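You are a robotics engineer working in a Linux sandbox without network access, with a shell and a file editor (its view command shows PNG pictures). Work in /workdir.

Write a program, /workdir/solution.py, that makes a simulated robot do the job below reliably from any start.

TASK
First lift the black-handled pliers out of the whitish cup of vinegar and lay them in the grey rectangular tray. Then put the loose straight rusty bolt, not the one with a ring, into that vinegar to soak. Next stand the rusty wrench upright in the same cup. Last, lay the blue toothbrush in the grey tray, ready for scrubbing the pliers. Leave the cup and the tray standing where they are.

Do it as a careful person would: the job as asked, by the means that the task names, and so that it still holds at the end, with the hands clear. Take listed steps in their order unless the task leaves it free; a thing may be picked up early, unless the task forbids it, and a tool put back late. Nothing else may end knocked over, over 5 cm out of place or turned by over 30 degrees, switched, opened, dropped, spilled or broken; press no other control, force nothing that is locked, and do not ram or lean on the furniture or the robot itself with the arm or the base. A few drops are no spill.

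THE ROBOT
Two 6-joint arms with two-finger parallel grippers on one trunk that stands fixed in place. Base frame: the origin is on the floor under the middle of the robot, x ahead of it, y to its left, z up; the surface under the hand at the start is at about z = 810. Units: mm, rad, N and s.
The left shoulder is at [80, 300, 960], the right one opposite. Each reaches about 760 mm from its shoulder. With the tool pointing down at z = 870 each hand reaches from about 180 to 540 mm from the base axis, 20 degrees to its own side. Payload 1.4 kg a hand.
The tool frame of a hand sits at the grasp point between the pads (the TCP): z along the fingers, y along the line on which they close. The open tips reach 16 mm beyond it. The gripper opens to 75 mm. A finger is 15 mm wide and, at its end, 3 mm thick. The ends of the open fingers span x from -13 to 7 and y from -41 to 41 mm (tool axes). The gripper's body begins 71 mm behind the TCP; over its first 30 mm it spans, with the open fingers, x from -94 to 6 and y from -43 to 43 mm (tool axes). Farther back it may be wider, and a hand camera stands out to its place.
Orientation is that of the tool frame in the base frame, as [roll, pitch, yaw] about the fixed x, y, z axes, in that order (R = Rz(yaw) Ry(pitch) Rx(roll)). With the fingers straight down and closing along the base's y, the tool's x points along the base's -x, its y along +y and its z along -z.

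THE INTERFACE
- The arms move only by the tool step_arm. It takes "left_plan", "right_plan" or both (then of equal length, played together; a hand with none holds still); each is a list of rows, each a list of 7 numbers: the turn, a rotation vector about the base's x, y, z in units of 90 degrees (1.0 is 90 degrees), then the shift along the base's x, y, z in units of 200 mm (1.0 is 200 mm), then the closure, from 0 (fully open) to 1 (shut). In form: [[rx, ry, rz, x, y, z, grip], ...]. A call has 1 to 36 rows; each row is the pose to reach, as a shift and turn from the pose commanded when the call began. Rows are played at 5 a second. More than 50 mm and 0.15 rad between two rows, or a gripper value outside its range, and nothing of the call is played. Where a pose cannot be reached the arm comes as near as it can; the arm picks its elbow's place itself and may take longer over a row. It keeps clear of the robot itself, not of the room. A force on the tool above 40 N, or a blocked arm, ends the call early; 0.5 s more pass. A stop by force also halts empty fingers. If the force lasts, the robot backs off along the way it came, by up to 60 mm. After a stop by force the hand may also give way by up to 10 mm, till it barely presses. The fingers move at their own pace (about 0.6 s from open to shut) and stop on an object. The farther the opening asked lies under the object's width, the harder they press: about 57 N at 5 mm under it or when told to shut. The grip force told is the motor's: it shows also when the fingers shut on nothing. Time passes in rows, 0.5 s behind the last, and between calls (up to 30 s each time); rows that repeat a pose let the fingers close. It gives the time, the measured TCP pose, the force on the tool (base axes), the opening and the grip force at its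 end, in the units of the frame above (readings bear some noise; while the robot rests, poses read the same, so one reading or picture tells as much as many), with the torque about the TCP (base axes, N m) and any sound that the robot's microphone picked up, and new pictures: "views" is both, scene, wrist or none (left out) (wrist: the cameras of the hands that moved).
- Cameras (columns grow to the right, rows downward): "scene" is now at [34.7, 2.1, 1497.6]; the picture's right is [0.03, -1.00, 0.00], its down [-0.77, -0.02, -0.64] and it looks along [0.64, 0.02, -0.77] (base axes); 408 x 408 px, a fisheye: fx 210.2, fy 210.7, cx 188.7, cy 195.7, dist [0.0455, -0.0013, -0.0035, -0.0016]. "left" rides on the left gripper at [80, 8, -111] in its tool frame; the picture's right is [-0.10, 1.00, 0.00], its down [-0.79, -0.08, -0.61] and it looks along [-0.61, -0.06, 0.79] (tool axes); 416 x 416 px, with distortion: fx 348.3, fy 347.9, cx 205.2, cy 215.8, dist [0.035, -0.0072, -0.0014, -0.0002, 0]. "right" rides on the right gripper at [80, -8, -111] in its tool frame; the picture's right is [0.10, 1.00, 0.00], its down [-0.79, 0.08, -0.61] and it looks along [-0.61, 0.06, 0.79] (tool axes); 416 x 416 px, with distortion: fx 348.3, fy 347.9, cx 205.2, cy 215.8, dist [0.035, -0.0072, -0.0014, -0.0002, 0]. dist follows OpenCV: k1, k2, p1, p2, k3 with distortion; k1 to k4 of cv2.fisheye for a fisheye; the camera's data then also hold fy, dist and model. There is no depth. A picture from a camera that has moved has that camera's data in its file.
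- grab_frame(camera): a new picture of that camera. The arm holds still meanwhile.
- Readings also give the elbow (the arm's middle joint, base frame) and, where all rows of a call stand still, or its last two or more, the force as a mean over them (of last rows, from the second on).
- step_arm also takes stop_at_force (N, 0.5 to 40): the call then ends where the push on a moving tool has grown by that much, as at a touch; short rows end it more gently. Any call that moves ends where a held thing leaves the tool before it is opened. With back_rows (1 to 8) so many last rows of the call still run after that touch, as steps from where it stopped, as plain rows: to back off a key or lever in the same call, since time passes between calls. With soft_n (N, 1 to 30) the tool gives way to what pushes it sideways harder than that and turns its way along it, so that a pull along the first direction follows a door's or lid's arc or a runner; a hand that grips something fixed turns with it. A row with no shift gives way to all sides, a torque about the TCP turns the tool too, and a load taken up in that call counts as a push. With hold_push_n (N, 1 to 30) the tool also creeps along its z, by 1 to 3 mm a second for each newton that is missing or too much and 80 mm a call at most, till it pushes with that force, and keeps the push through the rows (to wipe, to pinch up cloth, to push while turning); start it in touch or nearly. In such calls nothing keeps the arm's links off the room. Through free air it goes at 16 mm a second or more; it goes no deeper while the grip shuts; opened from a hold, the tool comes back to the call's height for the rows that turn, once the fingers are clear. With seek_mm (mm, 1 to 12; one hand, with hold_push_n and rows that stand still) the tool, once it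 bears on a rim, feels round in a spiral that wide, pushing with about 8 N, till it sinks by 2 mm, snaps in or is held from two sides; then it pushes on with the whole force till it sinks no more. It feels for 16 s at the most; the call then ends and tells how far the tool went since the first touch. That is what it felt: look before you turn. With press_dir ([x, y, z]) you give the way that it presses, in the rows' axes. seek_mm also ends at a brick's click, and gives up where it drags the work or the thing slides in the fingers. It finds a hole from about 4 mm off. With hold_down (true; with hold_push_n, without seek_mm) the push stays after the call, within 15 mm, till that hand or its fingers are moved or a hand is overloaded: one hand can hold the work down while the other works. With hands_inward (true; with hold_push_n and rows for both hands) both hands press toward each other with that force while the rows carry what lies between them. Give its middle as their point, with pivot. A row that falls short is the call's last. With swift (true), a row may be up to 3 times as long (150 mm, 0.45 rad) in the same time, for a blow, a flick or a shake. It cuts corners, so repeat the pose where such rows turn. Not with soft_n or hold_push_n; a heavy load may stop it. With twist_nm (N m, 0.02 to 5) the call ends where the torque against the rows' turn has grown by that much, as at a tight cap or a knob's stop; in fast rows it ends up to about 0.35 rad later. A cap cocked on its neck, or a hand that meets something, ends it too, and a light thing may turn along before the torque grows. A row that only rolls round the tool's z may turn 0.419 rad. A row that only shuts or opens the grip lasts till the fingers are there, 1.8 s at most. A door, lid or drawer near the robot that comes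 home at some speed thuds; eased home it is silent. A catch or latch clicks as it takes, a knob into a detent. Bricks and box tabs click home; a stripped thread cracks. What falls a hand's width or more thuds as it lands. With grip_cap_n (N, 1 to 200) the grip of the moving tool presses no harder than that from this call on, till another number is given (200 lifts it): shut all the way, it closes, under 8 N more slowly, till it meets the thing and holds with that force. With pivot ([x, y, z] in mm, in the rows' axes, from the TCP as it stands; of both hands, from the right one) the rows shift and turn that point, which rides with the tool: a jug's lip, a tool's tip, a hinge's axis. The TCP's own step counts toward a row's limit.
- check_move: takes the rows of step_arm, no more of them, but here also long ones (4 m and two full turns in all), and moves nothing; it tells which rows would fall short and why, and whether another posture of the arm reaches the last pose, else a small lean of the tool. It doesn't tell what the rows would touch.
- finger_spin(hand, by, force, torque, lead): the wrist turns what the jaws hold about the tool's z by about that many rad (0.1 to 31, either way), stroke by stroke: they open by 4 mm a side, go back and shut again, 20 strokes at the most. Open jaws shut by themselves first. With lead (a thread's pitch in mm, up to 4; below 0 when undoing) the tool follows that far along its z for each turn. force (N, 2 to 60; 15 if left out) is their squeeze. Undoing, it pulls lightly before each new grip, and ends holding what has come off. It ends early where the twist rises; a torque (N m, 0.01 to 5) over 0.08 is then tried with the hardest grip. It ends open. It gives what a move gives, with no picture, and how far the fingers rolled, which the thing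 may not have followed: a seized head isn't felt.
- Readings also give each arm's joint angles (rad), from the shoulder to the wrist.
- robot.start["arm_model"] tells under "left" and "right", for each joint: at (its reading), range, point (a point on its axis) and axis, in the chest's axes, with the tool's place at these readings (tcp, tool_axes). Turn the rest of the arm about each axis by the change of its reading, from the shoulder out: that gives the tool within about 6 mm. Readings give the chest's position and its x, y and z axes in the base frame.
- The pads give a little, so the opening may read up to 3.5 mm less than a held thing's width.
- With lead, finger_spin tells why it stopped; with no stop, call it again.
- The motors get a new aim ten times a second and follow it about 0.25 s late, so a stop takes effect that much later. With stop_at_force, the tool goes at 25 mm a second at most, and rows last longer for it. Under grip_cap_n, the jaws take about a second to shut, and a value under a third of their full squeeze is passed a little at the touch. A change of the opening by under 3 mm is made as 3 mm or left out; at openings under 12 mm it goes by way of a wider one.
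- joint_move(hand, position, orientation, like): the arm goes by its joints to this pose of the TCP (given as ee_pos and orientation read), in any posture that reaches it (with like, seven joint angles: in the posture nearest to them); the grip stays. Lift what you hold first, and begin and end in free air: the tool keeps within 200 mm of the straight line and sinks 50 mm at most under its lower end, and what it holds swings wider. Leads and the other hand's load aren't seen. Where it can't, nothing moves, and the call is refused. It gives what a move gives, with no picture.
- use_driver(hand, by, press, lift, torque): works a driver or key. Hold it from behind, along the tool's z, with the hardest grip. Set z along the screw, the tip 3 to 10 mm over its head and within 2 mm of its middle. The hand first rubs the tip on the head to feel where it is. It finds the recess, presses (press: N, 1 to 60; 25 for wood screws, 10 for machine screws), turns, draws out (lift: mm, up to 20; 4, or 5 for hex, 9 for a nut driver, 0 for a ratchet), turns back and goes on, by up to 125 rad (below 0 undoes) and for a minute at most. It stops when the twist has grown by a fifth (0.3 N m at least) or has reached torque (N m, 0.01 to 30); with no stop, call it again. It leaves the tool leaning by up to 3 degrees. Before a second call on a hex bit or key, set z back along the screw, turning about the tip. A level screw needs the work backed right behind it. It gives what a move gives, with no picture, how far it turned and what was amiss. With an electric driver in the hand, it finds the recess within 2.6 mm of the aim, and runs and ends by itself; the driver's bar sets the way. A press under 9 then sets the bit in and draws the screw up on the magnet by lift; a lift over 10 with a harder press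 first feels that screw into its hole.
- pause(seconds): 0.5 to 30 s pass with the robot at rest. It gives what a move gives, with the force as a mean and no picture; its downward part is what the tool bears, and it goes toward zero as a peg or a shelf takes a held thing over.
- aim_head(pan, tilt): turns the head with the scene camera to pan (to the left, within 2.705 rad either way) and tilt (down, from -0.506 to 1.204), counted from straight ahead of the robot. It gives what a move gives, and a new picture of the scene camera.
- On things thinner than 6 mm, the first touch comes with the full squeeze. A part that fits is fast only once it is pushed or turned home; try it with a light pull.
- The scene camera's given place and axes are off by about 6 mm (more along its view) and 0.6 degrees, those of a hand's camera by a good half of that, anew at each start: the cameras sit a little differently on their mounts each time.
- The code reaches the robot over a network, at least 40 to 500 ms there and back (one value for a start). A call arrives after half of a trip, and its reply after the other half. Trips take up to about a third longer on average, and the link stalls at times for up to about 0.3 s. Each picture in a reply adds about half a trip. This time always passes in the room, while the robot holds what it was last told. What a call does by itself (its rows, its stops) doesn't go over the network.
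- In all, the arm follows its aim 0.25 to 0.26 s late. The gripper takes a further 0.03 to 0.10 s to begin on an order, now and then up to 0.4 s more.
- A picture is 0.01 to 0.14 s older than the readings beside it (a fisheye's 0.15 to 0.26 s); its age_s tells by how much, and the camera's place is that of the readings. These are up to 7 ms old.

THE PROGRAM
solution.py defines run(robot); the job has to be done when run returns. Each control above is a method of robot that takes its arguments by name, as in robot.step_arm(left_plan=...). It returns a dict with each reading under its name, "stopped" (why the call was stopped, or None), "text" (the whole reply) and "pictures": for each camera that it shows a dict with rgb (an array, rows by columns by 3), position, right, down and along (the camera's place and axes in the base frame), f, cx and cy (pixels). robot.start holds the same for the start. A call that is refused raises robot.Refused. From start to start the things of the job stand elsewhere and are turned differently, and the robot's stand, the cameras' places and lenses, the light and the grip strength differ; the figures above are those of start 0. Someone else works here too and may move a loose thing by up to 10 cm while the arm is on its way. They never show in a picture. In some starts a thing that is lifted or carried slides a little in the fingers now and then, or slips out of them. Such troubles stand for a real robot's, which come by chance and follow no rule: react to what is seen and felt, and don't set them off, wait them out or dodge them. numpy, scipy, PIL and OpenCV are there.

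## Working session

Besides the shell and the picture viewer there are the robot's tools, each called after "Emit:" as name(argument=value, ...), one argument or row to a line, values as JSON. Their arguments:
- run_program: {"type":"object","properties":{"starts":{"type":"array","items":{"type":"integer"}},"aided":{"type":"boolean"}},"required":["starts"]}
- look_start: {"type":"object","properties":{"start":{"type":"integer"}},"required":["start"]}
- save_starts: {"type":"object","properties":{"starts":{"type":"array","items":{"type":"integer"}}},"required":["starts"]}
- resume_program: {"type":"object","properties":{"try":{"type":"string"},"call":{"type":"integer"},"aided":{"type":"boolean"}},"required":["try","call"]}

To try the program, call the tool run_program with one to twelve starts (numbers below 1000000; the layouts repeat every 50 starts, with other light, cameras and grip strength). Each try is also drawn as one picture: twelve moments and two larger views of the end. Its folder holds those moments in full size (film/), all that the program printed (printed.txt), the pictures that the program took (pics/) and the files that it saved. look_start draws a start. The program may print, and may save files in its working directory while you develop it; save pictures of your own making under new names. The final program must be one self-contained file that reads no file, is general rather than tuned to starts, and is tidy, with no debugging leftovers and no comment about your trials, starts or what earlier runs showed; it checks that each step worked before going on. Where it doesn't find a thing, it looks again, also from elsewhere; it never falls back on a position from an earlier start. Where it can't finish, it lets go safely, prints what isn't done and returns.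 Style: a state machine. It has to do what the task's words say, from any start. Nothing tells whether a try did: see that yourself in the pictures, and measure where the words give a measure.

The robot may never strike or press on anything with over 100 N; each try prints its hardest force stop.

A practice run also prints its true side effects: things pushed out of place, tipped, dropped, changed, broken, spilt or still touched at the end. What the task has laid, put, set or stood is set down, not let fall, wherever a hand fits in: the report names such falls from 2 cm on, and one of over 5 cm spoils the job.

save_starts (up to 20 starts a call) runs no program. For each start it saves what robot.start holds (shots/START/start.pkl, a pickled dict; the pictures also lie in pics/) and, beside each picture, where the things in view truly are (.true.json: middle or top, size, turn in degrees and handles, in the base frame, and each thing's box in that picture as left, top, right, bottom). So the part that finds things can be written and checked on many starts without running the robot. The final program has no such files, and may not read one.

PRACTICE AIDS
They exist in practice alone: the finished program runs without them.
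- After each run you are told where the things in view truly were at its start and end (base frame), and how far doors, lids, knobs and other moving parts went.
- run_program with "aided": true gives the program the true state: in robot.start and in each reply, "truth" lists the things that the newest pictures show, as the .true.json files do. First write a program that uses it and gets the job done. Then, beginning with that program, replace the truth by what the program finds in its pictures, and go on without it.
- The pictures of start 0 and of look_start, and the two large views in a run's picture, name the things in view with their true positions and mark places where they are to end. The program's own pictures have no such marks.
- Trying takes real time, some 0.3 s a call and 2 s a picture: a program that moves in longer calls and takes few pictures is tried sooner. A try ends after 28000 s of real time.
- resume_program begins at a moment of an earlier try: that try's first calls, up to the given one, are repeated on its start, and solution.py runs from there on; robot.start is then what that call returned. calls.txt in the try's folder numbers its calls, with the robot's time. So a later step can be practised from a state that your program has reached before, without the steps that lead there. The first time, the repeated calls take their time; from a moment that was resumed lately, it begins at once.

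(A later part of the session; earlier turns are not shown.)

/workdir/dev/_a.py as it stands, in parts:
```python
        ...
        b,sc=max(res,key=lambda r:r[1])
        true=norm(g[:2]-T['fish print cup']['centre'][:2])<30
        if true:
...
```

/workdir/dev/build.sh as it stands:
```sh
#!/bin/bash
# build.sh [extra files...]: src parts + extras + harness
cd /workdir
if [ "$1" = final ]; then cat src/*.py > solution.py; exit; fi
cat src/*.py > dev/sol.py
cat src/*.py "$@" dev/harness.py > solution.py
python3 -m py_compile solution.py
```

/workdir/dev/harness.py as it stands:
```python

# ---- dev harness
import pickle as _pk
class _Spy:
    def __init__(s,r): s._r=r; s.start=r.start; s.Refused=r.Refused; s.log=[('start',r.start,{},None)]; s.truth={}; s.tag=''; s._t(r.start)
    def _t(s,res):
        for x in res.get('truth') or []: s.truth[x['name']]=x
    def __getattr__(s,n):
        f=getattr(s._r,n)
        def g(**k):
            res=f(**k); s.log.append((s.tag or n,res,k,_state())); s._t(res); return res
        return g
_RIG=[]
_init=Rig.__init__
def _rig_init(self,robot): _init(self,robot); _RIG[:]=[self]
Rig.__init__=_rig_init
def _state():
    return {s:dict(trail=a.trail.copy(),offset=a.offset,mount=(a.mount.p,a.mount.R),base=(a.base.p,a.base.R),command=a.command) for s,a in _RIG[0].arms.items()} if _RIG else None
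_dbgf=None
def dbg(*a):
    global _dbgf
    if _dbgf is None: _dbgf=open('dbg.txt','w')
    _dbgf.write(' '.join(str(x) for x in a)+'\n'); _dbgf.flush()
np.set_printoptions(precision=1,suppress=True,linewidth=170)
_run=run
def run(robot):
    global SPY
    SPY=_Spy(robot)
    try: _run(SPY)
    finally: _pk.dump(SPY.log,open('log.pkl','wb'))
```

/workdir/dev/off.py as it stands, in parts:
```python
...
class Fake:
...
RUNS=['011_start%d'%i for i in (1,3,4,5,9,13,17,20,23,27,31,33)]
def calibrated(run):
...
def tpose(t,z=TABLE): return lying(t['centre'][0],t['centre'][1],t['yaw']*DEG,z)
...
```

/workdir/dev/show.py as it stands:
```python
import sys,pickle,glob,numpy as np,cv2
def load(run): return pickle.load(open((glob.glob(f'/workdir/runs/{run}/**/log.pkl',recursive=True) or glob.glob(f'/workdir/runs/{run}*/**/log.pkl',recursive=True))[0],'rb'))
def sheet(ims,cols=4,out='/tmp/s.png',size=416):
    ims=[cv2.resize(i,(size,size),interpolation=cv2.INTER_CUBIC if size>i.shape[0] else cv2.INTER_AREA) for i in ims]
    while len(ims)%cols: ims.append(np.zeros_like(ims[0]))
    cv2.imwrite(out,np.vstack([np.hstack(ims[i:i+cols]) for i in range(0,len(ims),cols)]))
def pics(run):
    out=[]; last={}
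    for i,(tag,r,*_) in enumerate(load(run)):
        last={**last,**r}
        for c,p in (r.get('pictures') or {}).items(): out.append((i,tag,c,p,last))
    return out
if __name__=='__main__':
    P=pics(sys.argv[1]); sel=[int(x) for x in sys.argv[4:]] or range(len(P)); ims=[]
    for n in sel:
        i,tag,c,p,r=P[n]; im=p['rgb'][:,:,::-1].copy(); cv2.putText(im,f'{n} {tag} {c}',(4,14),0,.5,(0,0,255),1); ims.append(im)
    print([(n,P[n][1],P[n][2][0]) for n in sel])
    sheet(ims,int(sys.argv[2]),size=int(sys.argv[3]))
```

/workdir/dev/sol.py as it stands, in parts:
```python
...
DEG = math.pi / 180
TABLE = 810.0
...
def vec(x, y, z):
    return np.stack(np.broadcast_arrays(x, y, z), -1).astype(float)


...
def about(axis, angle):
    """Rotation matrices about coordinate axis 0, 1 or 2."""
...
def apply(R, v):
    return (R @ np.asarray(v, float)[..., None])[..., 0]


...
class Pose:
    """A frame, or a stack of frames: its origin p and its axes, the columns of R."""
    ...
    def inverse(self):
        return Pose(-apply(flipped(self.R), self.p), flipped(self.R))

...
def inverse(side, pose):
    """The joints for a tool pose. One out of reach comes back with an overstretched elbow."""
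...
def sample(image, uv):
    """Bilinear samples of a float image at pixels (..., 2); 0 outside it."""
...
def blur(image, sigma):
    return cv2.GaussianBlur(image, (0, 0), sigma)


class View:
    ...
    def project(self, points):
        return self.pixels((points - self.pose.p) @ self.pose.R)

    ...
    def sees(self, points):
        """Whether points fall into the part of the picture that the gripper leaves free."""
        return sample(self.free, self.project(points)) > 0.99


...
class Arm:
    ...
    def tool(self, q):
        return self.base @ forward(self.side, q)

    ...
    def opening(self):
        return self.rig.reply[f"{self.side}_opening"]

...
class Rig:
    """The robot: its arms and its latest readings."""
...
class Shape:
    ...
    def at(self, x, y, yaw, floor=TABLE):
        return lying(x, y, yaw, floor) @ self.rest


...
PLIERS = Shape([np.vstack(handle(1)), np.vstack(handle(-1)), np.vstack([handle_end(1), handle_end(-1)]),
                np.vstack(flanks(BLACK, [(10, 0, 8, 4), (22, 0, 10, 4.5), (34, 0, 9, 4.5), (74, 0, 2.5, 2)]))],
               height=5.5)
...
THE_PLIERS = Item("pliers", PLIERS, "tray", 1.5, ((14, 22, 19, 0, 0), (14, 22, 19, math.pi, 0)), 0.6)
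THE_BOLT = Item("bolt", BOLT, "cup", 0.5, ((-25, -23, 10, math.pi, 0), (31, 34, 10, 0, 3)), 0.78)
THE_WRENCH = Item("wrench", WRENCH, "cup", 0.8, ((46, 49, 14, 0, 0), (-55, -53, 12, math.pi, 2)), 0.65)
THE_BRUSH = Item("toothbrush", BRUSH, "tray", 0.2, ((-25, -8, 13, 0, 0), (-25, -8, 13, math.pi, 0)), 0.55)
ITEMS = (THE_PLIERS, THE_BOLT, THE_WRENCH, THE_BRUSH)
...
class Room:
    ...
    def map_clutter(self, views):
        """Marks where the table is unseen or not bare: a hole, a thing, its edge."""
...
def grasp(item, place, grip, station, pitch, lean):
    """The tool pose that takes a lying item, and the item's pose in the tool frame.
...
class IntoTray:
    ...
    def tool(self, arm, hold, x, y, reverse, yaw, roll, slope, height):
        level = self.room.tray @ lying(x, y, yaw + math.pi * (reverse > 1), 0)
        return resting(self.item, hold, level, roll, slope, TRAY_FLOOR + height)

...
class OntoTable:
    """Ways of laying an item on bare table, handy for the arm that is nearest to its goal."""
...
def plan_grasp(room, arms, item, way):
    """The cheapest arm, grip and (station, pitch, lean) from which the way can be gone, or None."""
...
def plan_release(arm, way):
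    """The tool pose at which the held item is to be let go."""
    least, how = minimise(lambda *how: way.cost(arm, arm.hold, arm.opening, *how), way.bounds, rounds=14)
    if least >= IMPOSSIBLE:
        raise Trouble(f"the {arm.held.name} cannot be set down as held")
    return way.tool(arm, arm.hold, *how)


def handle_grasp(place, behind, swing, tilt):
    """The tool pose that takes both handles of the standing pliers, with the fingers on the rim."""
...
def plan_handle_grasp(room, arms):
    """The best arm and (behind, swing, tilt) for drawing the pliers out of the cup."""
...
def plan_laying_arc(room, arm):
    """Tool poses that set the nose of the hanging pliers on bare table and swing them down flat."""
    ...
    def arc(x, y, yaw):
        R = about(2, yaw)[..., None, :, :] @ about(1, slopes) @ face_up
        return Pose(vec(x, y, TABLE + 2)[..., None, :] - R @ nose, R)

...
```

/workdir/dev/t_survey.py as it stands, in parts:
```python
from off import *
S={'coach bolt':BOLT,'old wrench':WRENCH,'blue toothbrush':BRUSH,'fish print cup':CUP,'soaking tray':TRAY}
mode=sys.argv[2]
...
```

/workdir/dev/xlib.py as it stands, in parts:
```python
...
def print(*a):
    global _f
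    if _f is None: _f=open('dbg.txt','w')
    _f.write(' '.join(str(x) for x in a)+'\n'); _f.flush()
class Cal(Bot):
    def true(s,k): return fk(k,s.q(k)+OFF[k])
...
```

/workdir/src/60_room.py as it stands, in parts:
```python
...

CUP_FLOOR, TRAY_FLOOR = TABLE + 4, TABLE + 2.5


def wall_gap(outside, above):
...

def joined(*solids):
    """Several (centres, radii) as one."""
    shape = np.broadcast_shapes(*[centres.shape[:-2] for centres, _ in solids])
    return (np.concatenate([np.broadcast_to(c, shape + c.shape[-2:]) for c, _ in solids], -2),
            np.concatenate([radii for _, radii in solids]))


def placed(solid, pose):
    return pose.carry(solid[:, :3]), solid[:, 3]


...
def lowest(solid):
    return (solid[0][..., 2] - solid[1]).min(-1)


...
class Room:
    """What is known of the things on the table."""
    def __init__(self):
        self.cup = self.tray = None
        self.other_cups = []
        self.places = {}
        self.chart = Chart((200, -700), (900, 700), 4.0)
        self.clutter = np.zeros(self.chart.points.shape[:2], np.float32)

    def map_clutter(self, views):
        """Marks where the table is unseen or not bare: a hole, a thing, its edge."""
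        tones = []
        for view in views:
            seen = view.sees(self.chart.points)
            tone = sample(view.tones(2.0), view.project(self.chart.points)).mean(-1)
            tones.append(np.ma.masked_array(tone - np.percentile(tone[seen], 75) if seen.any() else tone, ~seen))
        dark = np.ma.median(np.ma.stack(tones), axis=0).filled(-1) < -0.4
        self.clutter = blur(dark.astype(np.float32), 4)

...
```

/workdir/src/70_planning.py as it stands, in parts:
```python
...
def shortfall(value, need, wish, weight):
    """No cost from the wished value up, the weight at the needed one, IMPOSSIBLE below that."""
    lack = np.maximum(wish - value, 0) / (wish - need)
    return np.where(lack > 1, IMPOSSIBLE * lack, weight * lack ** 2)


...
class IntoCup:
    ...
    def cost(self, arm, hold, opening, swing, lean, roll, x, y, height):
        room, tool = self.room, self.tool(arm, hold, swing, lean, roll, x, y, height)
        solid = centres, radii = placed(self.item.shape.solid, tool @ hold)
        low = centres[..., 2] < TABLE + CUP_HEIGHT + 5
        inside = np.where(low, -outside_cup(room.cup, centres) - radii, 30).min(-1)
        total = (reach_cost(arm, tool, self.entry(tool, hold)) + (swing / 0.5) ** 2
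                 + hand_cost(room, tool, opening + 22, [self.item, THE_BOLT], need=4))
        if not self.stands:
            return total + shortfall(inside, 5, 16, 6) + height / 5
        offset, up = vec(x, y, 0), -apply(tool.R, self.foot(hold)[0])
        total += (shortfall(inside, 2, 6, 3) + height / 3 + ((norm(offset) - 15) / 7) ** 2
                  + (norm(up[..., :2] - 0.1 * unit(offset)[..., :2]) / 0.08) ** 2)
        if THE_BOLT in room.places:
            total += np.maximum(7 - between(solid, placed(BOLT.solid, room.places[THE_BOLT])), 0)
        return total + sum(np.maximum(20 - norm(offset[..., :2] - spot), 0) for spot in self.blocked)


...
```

```bash
cd /workdir && cat >> src/60_room.py <<'EOF'
EOF
python3 - <<'EOF'
import re
p='/workdir/src/60_room.py'; s=open(p).read()
s=s.replace('''def joined(*solids):''','''def standing_pliers(cup, azimuth, out, aside, up, lean, skew):
    """The pliers nose down in a cup, by the way they lean and the place of their handles' ends."""
    R = about(2, azimuth) @ about(1, math.pi / 2 + lean) @ about(2, skew)
    return Pose(cup.p + apply(about(2, azimuth), vec(out, aside, up)) + 80 * R[..., 0], R)


def joined(*solids):''')
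open(p,'w').write(s)
EOF
dev/build.sh; cat > dev/t_plan.py <<'EOF'
from off import *
import json
def layout(n):
    T={}
    for c in ('scene','left','right'):
        d=json.load(open(f'/workdir/shots/{n}/pics/000_{c}.true.json')); L=d if isinstance(d,list) else d['things']
        for x in L: T[x['name']]=x
    rig=Rig(Fake(pickle.load(open(f'/workdir/shots/{n}/start.pkl','rb'))))
    room=Room(); room.cup=tpose(T['fish print cup']); room.tray=tpose(T['soaking tray'])
    room.other_cups=[tpose(T[k]) for k in ('rinse cup','plain cup') if k in T]
    for it,k in ((THE_BOLT,'coach bolt'),(THE_WRENCH,'old wrench'),(THE_BRUSH,'blue toothbrush')):
        if k in T: t=T[k]; room.places[it]=it.shape.at(*t['centre'][:2],t['yaw']*DEG)
    room.places[THE_PLIERS]=standing_pliers(room.cup,24*DEG,36,0,152,21*DEG,0)
    return rig,room
if __name__=='__main__':
  for n in range(int(sys.argv[1]),35,2):
    rig,room=layout(n); arms=list(rig.arms.values()); t0=time.time(); out=[]
    try:
        arm,how=plan_handle_grasp(room,arms); tool=handle_grasp(room.places[THE_PLIERS],*how); out.append('H %s %d sw%d t%d'%(arm.side[0],how[0],how[1]/DEG,how[2]/DEG))
        arm.hold=tool.inverse()@room.places[THE_PLIERS]; arc=plan_laying_arc(room,arm); th=arc[-1]@arm.hold
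        room.places[THE_PLIERS]=PLIERS.at(*th.p[:2],th.yaw); out.append('lay %d,%d,%d'%(*th.p[:2],th.yaw/DEG))
    except Trouble as e: out.append(str(e))
    for it in ITEMS:
        if it not in room.places: continue
        way=(IntoTray if it.goal=='tray' else IntoCup)(room,it); p=plan_grasp(room,arms,it,way)
        if not p:
            p=plan_grasp(room,arms,it,OntoTable(room,it)); out.append(it.name[:3]+(' VIA' if p else ' NONE')); del room.places[it]; continue
        arm,grip,how=p; tool,arm.hold=grasp(it,room.places[it],grip,*how); arm.held=it; rig.reply=dict(rig.reply); rig.reply[arm.side+'_opening']=grip[2]
        try:
            t=plan_release(arm,way); th=t@arm.hold
            out.append('%s %s%d p%d l%d z%d'%(it.name[:3],arm.side[0],it.grips.index(grip),how[1]/DEG,how[2]/DEG,lowest(placed(it.shape.solid,th))-TABLE))
        except Trouble as e: out.append(it.name[:3]+' NOREL')
        arm.held=None
        if it is THE_PLIERS: room.places[it]=th
        else: del room.places[it]
    print(n,' | '.join(out),'%ds'%(time.time()-t0),flush=True)
EOF
cd dev && (OMP_NUM_THREADS=1 python3 t_plan.py 0 > /tmp/o0 2>&1 & OMP_NUM_THREADS=1 python3 t_plan.py 1 >/tmp/o1 2>&1; wait); sort -n /tmp/o0 /tmp/o1
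```

```text
                        ~~~~~~~~~~^~~~~~~~~~~~~~~~
                        ~~~~~~~~~~^~~~~~~~~~~~~~~~
                     ~~~~~~^^^^^^^^^^^^
                     ~~~~~~^^^^^^^^^^^^
                 ~~~~~~~~^^^^^^^^^^^^^^^^^^^^^^^^^^^^^^^^^^^^^^^^^^^^^^^^^^^^^^^^^^^^^^^^^^^^^^^^^
                 ~~~~~~~~^^^^^^^^^^^^^^^^^^^^^^^^^^^^^^^^^^^^^^^^^^^^^^^^^^^^^^^^^^^^^^^^^^^^^^^^^
            ~~~~~~~~~~~~~~~~~^^^^^^^^^^^
            ~~~~~~~~~~~~~~~~~^^^^^^^^^^^
    arm,how=plan_handle_grasp(room,arms); tool=handle_grasp(room.places[THE_PLIERS],*how); out.append('H %s %d sw%d t%d'%(arm.side[0],how[0],how[1]/DEG,how[2]/DEG))
    arm,how=plan_handle_grasp(room,arms); tool=handle_grasp(room.places[THE_PLIERS],*how); out.append('H %s %d sw%d t%d'%(arm.side[0],how[0],how[1]/DEG,how[2]/DEG))
    costs = cost(*trials.T)
    costs = cost(*trials.T)
    least, how = minimise(cost, [(-0.35, 0.35), (55 * DEG, 90 * DEG), (0, 35), (0, 0.3)], size=64)
    least, how = minimise(cost, [(-0.35, 0.35), (55 * DEG, 90 * DEG), (0, 35), (0, 0.3)], size=64)
    return tool.shifted(-distance * tool.R[..., 2])
    return tool.shifted(-distance * tool.R[..., 2])
    up = Pose(raised(backed(tool, back), 160).p, tool.R @ about(1, -tip))
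    up = Pose(raised(backed(tool, back), 160).p, tool.R @ about(1, -tip))
  File "/workdir/dev/sol.py", line 1230, in cost
  File "/workdir/dev/sol.py", line 1230, in cost
  File "/workdir/dev/sol.py", line 1236, in plan_handle_grasp
  File "/workdir/dev/sol.py", line 1236, in plan_handle_grasp
  File "/workdir/dev/sol.py", line 930, in minimise
  File "/workdir/dev/sol.py", line 930, in minimise
  File "/workdir/dev/sol.py", line 950, in backed
  File "/workdir/dev/sol.py", line 950, in backed
  File "/workdir/dev/t_plan.py", line 19, in <module>
  File "/workdir/dev/t_plan.py", line 19, in <module>
Traceback (most recent call last):
Traceback (most recent call last):
ValueError: operands could not be broadcast together with shapes (256,) (256,3) 
ValueError: operands could not be broadcast together with shapes (256,) (256,3) 
```

```bash
cd /workdir && sed -i 's/    return tool.shifted(-distance \* tool.R\[..., 2\])/    return tool.shifted(apply(tool.R, vec(0, 0, -distance)))/' src/70_planning.py && dev/build.sh; cd dev && (OMP_NUM_THREADS=1 python3 t_plan.py 0 > /tmp/o0 2>&1 & OMP_NUM_THREADS=1 python3 t_plan.py 1 >/tmp/o1 2>&1; wait); grep -q Traceback /tmp/o0 && tail -8 /tmp/o0 || sort -n /tmp/o0 /tmp/o1
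```

```text
0 H l 0 sw-1 t78 | lay 267,43,84 | pli r0 p27 l0 z2 | bol r1 p9 l0 z71 | wre l0 p-14 l0 z3 | too r0 p41 l-5 z8 9s
1 H r 0 sw0 t77 | lay 347,-428,108 | pli r1 p8 l0 z2 | bol l0 p30 l-4 z92 | wre VIA | too r1 p21 l0 z4 7s
2 H l 0 sw0 t76 | lay 265,44,82 | pli r0 p28 l0 z2 | bol r0 p-10 l5 z73 | wre l1 p1 l1 z14 | too r0 p20 l-1 z12 8s
3 H l 0 sw0 t76 | lay 261,46,82 | pli r0 p19 l0 z2 | bol l0 p-11 l-8 z62 | wre l0 p9 l7 z12 | too r0 p20 l1 z7 10s
4 H l 0 sw0 t77 | lay 264,46,82 | pli r0 p1 l-1 z2 | bol l0 p-21 l0 z57 | wre l1 p-13 l0 z3 | too r1 p22 l1 z5 8s
5 H l 0 sw0 t76 | lay 299,26,151 | pli r1 p-6 l1 z2 | bol r0 p-6 l-4 z68 | wre l1 p10 l8 z17 | too r1 p8 l2 z7 8s
6 H l 0 sw0 t76 | lay 264,45,82 | pli r0 p0 l-4 z2 | bol l0 p-26 l-1 z55 | wre l1 p-18 l0 z3 | too r0 p30 l0 z2 8s
7 H l 0 sw0 t76 | lay 266,44,82 | pli r0 p7 l-2 z2 | bol l1 p-29 l0 z40 | wre r1 p-3 l-8 z11 | too r0 p15 l-4 z5 9s
8 H l 0 sw0 t76 | lay 262,46,82 | pli r0 p6 l0 z2 | bol r0 p-20 l-3 z77 | wre VIA | too r0 p6 l0 z8 7s
9 H l 0 sw0 t76 | lay 438,336,-161 | pli l1 p31 l0 z3 | bol l0 p-25 l-18 z55 | wre l1 p0 l-1 z13 | too r0 p26 l8 z12 6s
10 H l 0 sw-2 t78 | lay 264,44,85 | pli r0 p12 l1 z2 | bol r0 p5 l-1 z79 | wre l0 p-14 l0 z4 | too r1 p8 l4 z20 8s
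11 H l 0 sw0 t77 | lay 318,1,100 | pli r0 p3 l-2 z2 | bol r0 p3 l-1 z73 | wre l1 p0 l1 z12 | too r1 p-6 l-2 z14 9s
12 H l 0 sw0 t77 | lay 303,17,86 | pli r0 p17 l1 z2 | bol r0 p-2 l5 z81 | wre l1 p-2 l0 z12 | too r1 p27 l0 z5 9s
13 H r 0 sw0 t76 | lay 340,-336,-158 | pli r1 p15 l-1 z2 | bol r0 p-10 l0 z64 | wre r0 p-17 l0 z-1 | too r0 p20 l0 z3 8s
14 H l 0 sw0 t77 | lay 261,46,82 | pli l1 p24 l0 z2 | bol l0 p4 l-2 z74 | wre l1 p-13 l0 z3 | too r0 p17 l1 z7 8s
15 H l 0 sw0 t76 | lay 264,45,82 | pli r0 p31 l0 z12 | bol r0 p0 l-2 z82 | wre l1 p-16 l0 z3 | too r1 p18 l7 z13 8s
16 H l 0 sw0 t76 | lay 236,60,82 | pli r0 p7 l0 z2 | bol l1 p-29 l0 z37 | wre l1 p-3 l-1 z10 | too r0 p10 l-2 z2 8s
17 H l 0 sw-2 t78 | lay 269,42,85 | pli r0 p10 l-2 z6 | bol l1 p-24 l-1 z58 | wre l0 p2 l7 z11 | too r1 p31 l0 z14 9s
18 H l 0 sw0 t77 | lay 265,44,82 | pli r0 p14 l0 z2 | bol l1 p30 l-5 z88 | wre l1 p8 l2 z17 | too r0 p12 l0 z6 7s
19 H l 0 sw0 t76 | lay 235,64,82 | pli r0 p3 l-1 z2 | bol r0 p-20 l0 z59 | wre l0 p-6 l-1 z5 | too r1 p-9 l-3 z2 8s
20 H r 0 sw0 t76 | lay 402,-317,138 | pli r1 p10 l0 z2 | bol r0 p-10 l-4 z64 | wre r1 p-12 l-6 z3 | too r0 p21 l2 z2 7s
21 H r 0 sw0 t76 | lay 376,-271,-137 | pli r1 p-3 l0 z2 | bol r0 p0 l-5 z70 | wre r0 p-12 l8 z2 | too r0 p21 l1 z2 8s
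22 H r 0 sw0 t76 | lay 298,-452,103 | pli r1 p1 l2 z2 | bol r0 p-8 l0 z65 | wre r0 p-17 l-1 z-1 | too r1 p11 l-1 z4 9s
23 H l 0 sw0 t76 | lay 235,-2,83 | pli r0 p20 l0 z2 | bol l0 p0 l4 z71 | wre r1 p-15 l0 z3 | too r1 p23 l0 z3 9s
24 H l 0 sw0 t76 | lay 262,47,82 | pli r0 p3 l1 z2 | bol r0 p1 l5 z84 | wre l1 p-1 l4 z12 | too r1 p18 l0 z11 8s
25 H l 0 sw0 t76 | lay 268,42,82 | pli r0 p4 l-1 z2 | bol r0 p-9 l2 z66 | wre l0 p-19 l0 z-1 | too r0 p-3 l1 z7 9s
26 H l 0 sw0 t76 | lay 259,48,82 | pli r0 p12 l0 z2 | bol l0 p-12 l-12 z64 | wre l1 p-15 l3 z3 | too r1 p14 l0 z5 9s
27 H l 0 sw0 t77 | lay 264,45,82 | pli r0 p3 l0 z2 | bol r0 p-9 l0 z65 | wre l0 p-29 l0 z-1 | too r0 p8 l0 z2 10s
28 H l 0 sw-4 t80 | lay 267,42,88 | pli r0 p1 l-2 z2 | bol r0 p-3 l2 z79 | wre l1 p-19 l0 z13 | too r1 p-6 l10 z13 7s
29 H l 0 sw0 t76 | lay 235,52,82 | pli r0 p2 l-1 z2 | bol l0 p-20 l-12 z55 | wre l0 p-15 l0 z-1 | too r0 p11 l-3 z2 10s
30 H l 0 sw0 t77 | lay 245,46,101 | pli r0 p1 l-1 z2 | bol l0 p0 l7 z70 | wre l0 p-2 l-4 z11 | too r0 p21 l0 z2 7s
31 H l 0 sw0 t76 | lay 262,47,82 | pli l1 p23 l0 z3 | bol l0 p-1 l-3 z69 | wre l1 p-13 l0 z3 | too r0 p29 l0 z3 9s
32 H l 0 sw0 t76 | lay 230,83,90 | pli r0 p27 l0 z2 | bol l0 p-4 l5 z67 | wre l1 p9 l10 z17 | too r1 p27 l-2 z4 8s
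33 H l 0 sw0 t77 | lay 264,45,82 | pli r0 p29 l0 z2 | bol l0 p10 l3 z77 | wre l1 p-12 l0 z3 | too r0 p31 l0 z2 8s
34 H l 0 sw0 t76 | lay 241,58,82 | pli r0 p17 l0 z2 | bol l0 p-12 l-12 z62 | wre l1 p-2 l2 z12 | too r0 p24 l0 z2 8s
```

```bash
cd /workdir/dev && cat > _a.py <<'EOF'
from off import *
ims=[]
for run in RUNS[:3]:
    rig,V,T=calibrated(run); W=[v for v in V if v.tag=='sweep']; room=Room(); room.map_clutter(W)
    P=room.chart.points
    st=[np.ma.masked_array(sample(v.rgb,v.project(P)),np.repeat(~v.sees(P)[...,None],3,-1)) for v in W]
    im=np.ma.median(np.ma.stack(st),axis=0).filled(0)[:,:,::-1].astype(np.uint8)
    c=(np.repeat(room.clutter[...,None],3,-1)*255).astype(np.uint8)
    ims.append(np.hstack([im[::-1,::-1],c[::-1,::-1]]))
cv2.imwrite('/tmp/s.png',cv2.resize(np.vstack(ims),None,fx=1.6,fy=1.6))
EOF
OMP_NUM_THREADS=1 python3 _a.py
```

```text
(no output)
```

View /tmp/s.png

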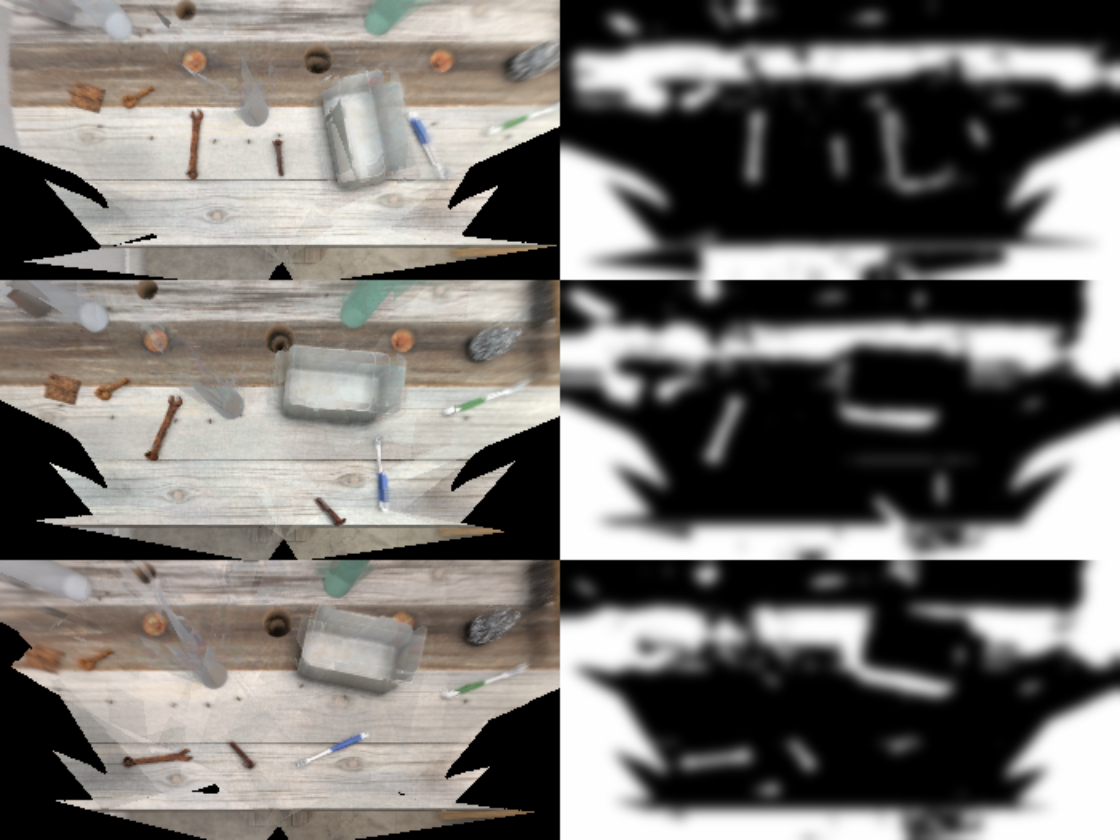

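```bash
cd /workdir && python3 - <<'EOF'
p='/workdir/src/60_room.py'; s=open(p).read()
s=s.replace('''CUP_FLOOR, TRAY_FLOOR = TABLE + 4, TABLE + 2.5
''','''CUP_FLOOR, TRAY_FLOOR = TABLE + 4, TABLE + 2.5
TABLE_LOW, TABLE_HIGH = np.array([280.0, -600.0]), np.array([850.0, 520.0])
''')
s=s.replace('''        self.clutter = blur(dark.astype(np.float32), 4)''','''        self.clutter = blur((dark | (self.chart.points[..., 0] < TABLE_LOW[0] + 20)).astype(np.float32), 4)''')
s=s.replace('''        self.clutter = np.zeros(self.chart.points.shape[:2], np.float32)''','''        self.clutter = None''')
open(p,'w').write(s)
p='/workdir/dev/t_plan.py'; s=open(p).read()
s=s.replace("    room.other_cups=","    room.clutter=blur((room.chart.points[...,0]<300).astype(np.float32),4)\n    room.other_cups=")
open(p,'w').write(s)
p='/workdir/src/70_planning.py'; s=open(p).read()
s=s.replace("shortfall(inside, 5, 16, 6) + height / 5","shortfall(inside, 5, 16, 6) + height / 4")
open(p,'w').write(s)
EOF
dev/build.sh; cd dev && (OMP_NUM_THREADS=1 python3 t_plan.py 0 > /tmp/o0 2>&1 & OMP_NUM_THREADS=1 python3 t_plan.py 1 >/tmp/o1 2>&1; wait); grep -q Traceback /tmp/o0 && tail -8 /tmp/o0 || sort -n /tmp/o0 /tmp/o1 | cut -d'|' -f2,3 | paste - - - | head -12
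```

```text
 lay 349,-61,97 | pli r0 p26 l0 z2 	 lay 371,-450,103 | pli r1 p8 l-1 z2 	 lay 346,-57,104 | pli r0 p-5 l0 z2 
 lay 391,-9,139 | pli r0 p-2 l0 z2 	 lay 406,3,-177 | pli r1 p3 l-1 z2 	 lay 351,37,104 | pli r0 p19 l0 z2 
 lay 358,-46,103 | pli r0 p10 l-3 z2 	 lay 343,59,104 | pli r0 p19 l0 z2 	 lay 360,-28,103 | pli r0 p1 l-3 z2 
 lay 434,334,-163 | pli l1 p31 l0 z2 	 lay 349,15,103 | pli r0 p4 l0 z2 	 lay 354,2,104 | pli r0 p13 l0 z2 
 lay 358,-46,104 | pli r0 p-3 l-2 z2 	 lay 446,-194,-126 | pli r1 p13 l-1 z2 	 lay 342,-60,104 | pli l1 p23 l0 z2 
 lay 402,11,-173 | pli r1 p17 l2 z2 	 lay 452,-356,-170 | pli r1 p0 l0 z2 	 lay 366,-38,103 | pli r0 p-7 l-4 z8 
 lay 367,-38,104 | pli r1 p-20 l0 z2 	 lay 453,-431,125 | pli r1 p0 l0 z2 	 lay 409,-319,134 | pli r1 p6 l0 z2 
 lay 353,17,104 | pli r0 p1 l-3 z2 	 lay 415,-33,-159 | pli r1 p4 l0 z2 	 lay 320,-78,105 | pli r0 p18 l0 z2 
 lay 347,-56,104 | pli r0 p18 l0 z2 	 lay 353,6,102 | pli r0 p-1 l-4 z2 	 lay 347,-62,97 | pli r0 p4 l0 z2 
 lay 431,-359,128 | pli r1 p0 l0 z2 	 lay 367,-41,103 | pli r0 p-4 l-1 z2 	 lay 388,-37,172 | pli r1 p-1 l-2 z2 
 lay 338,-69,104 | pli r0 p-3 l0 z2 	 lay 342,-61,104 | pli l1 p24 l0 z3 	 lay 391,69,-155 | pli r1 p16 l0 z3 
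 lay 356,-48,104 | pli r0 p26 l0 z2 	 lay 386,-14,125 | pli r0 p-6 l-2 z2 	
```

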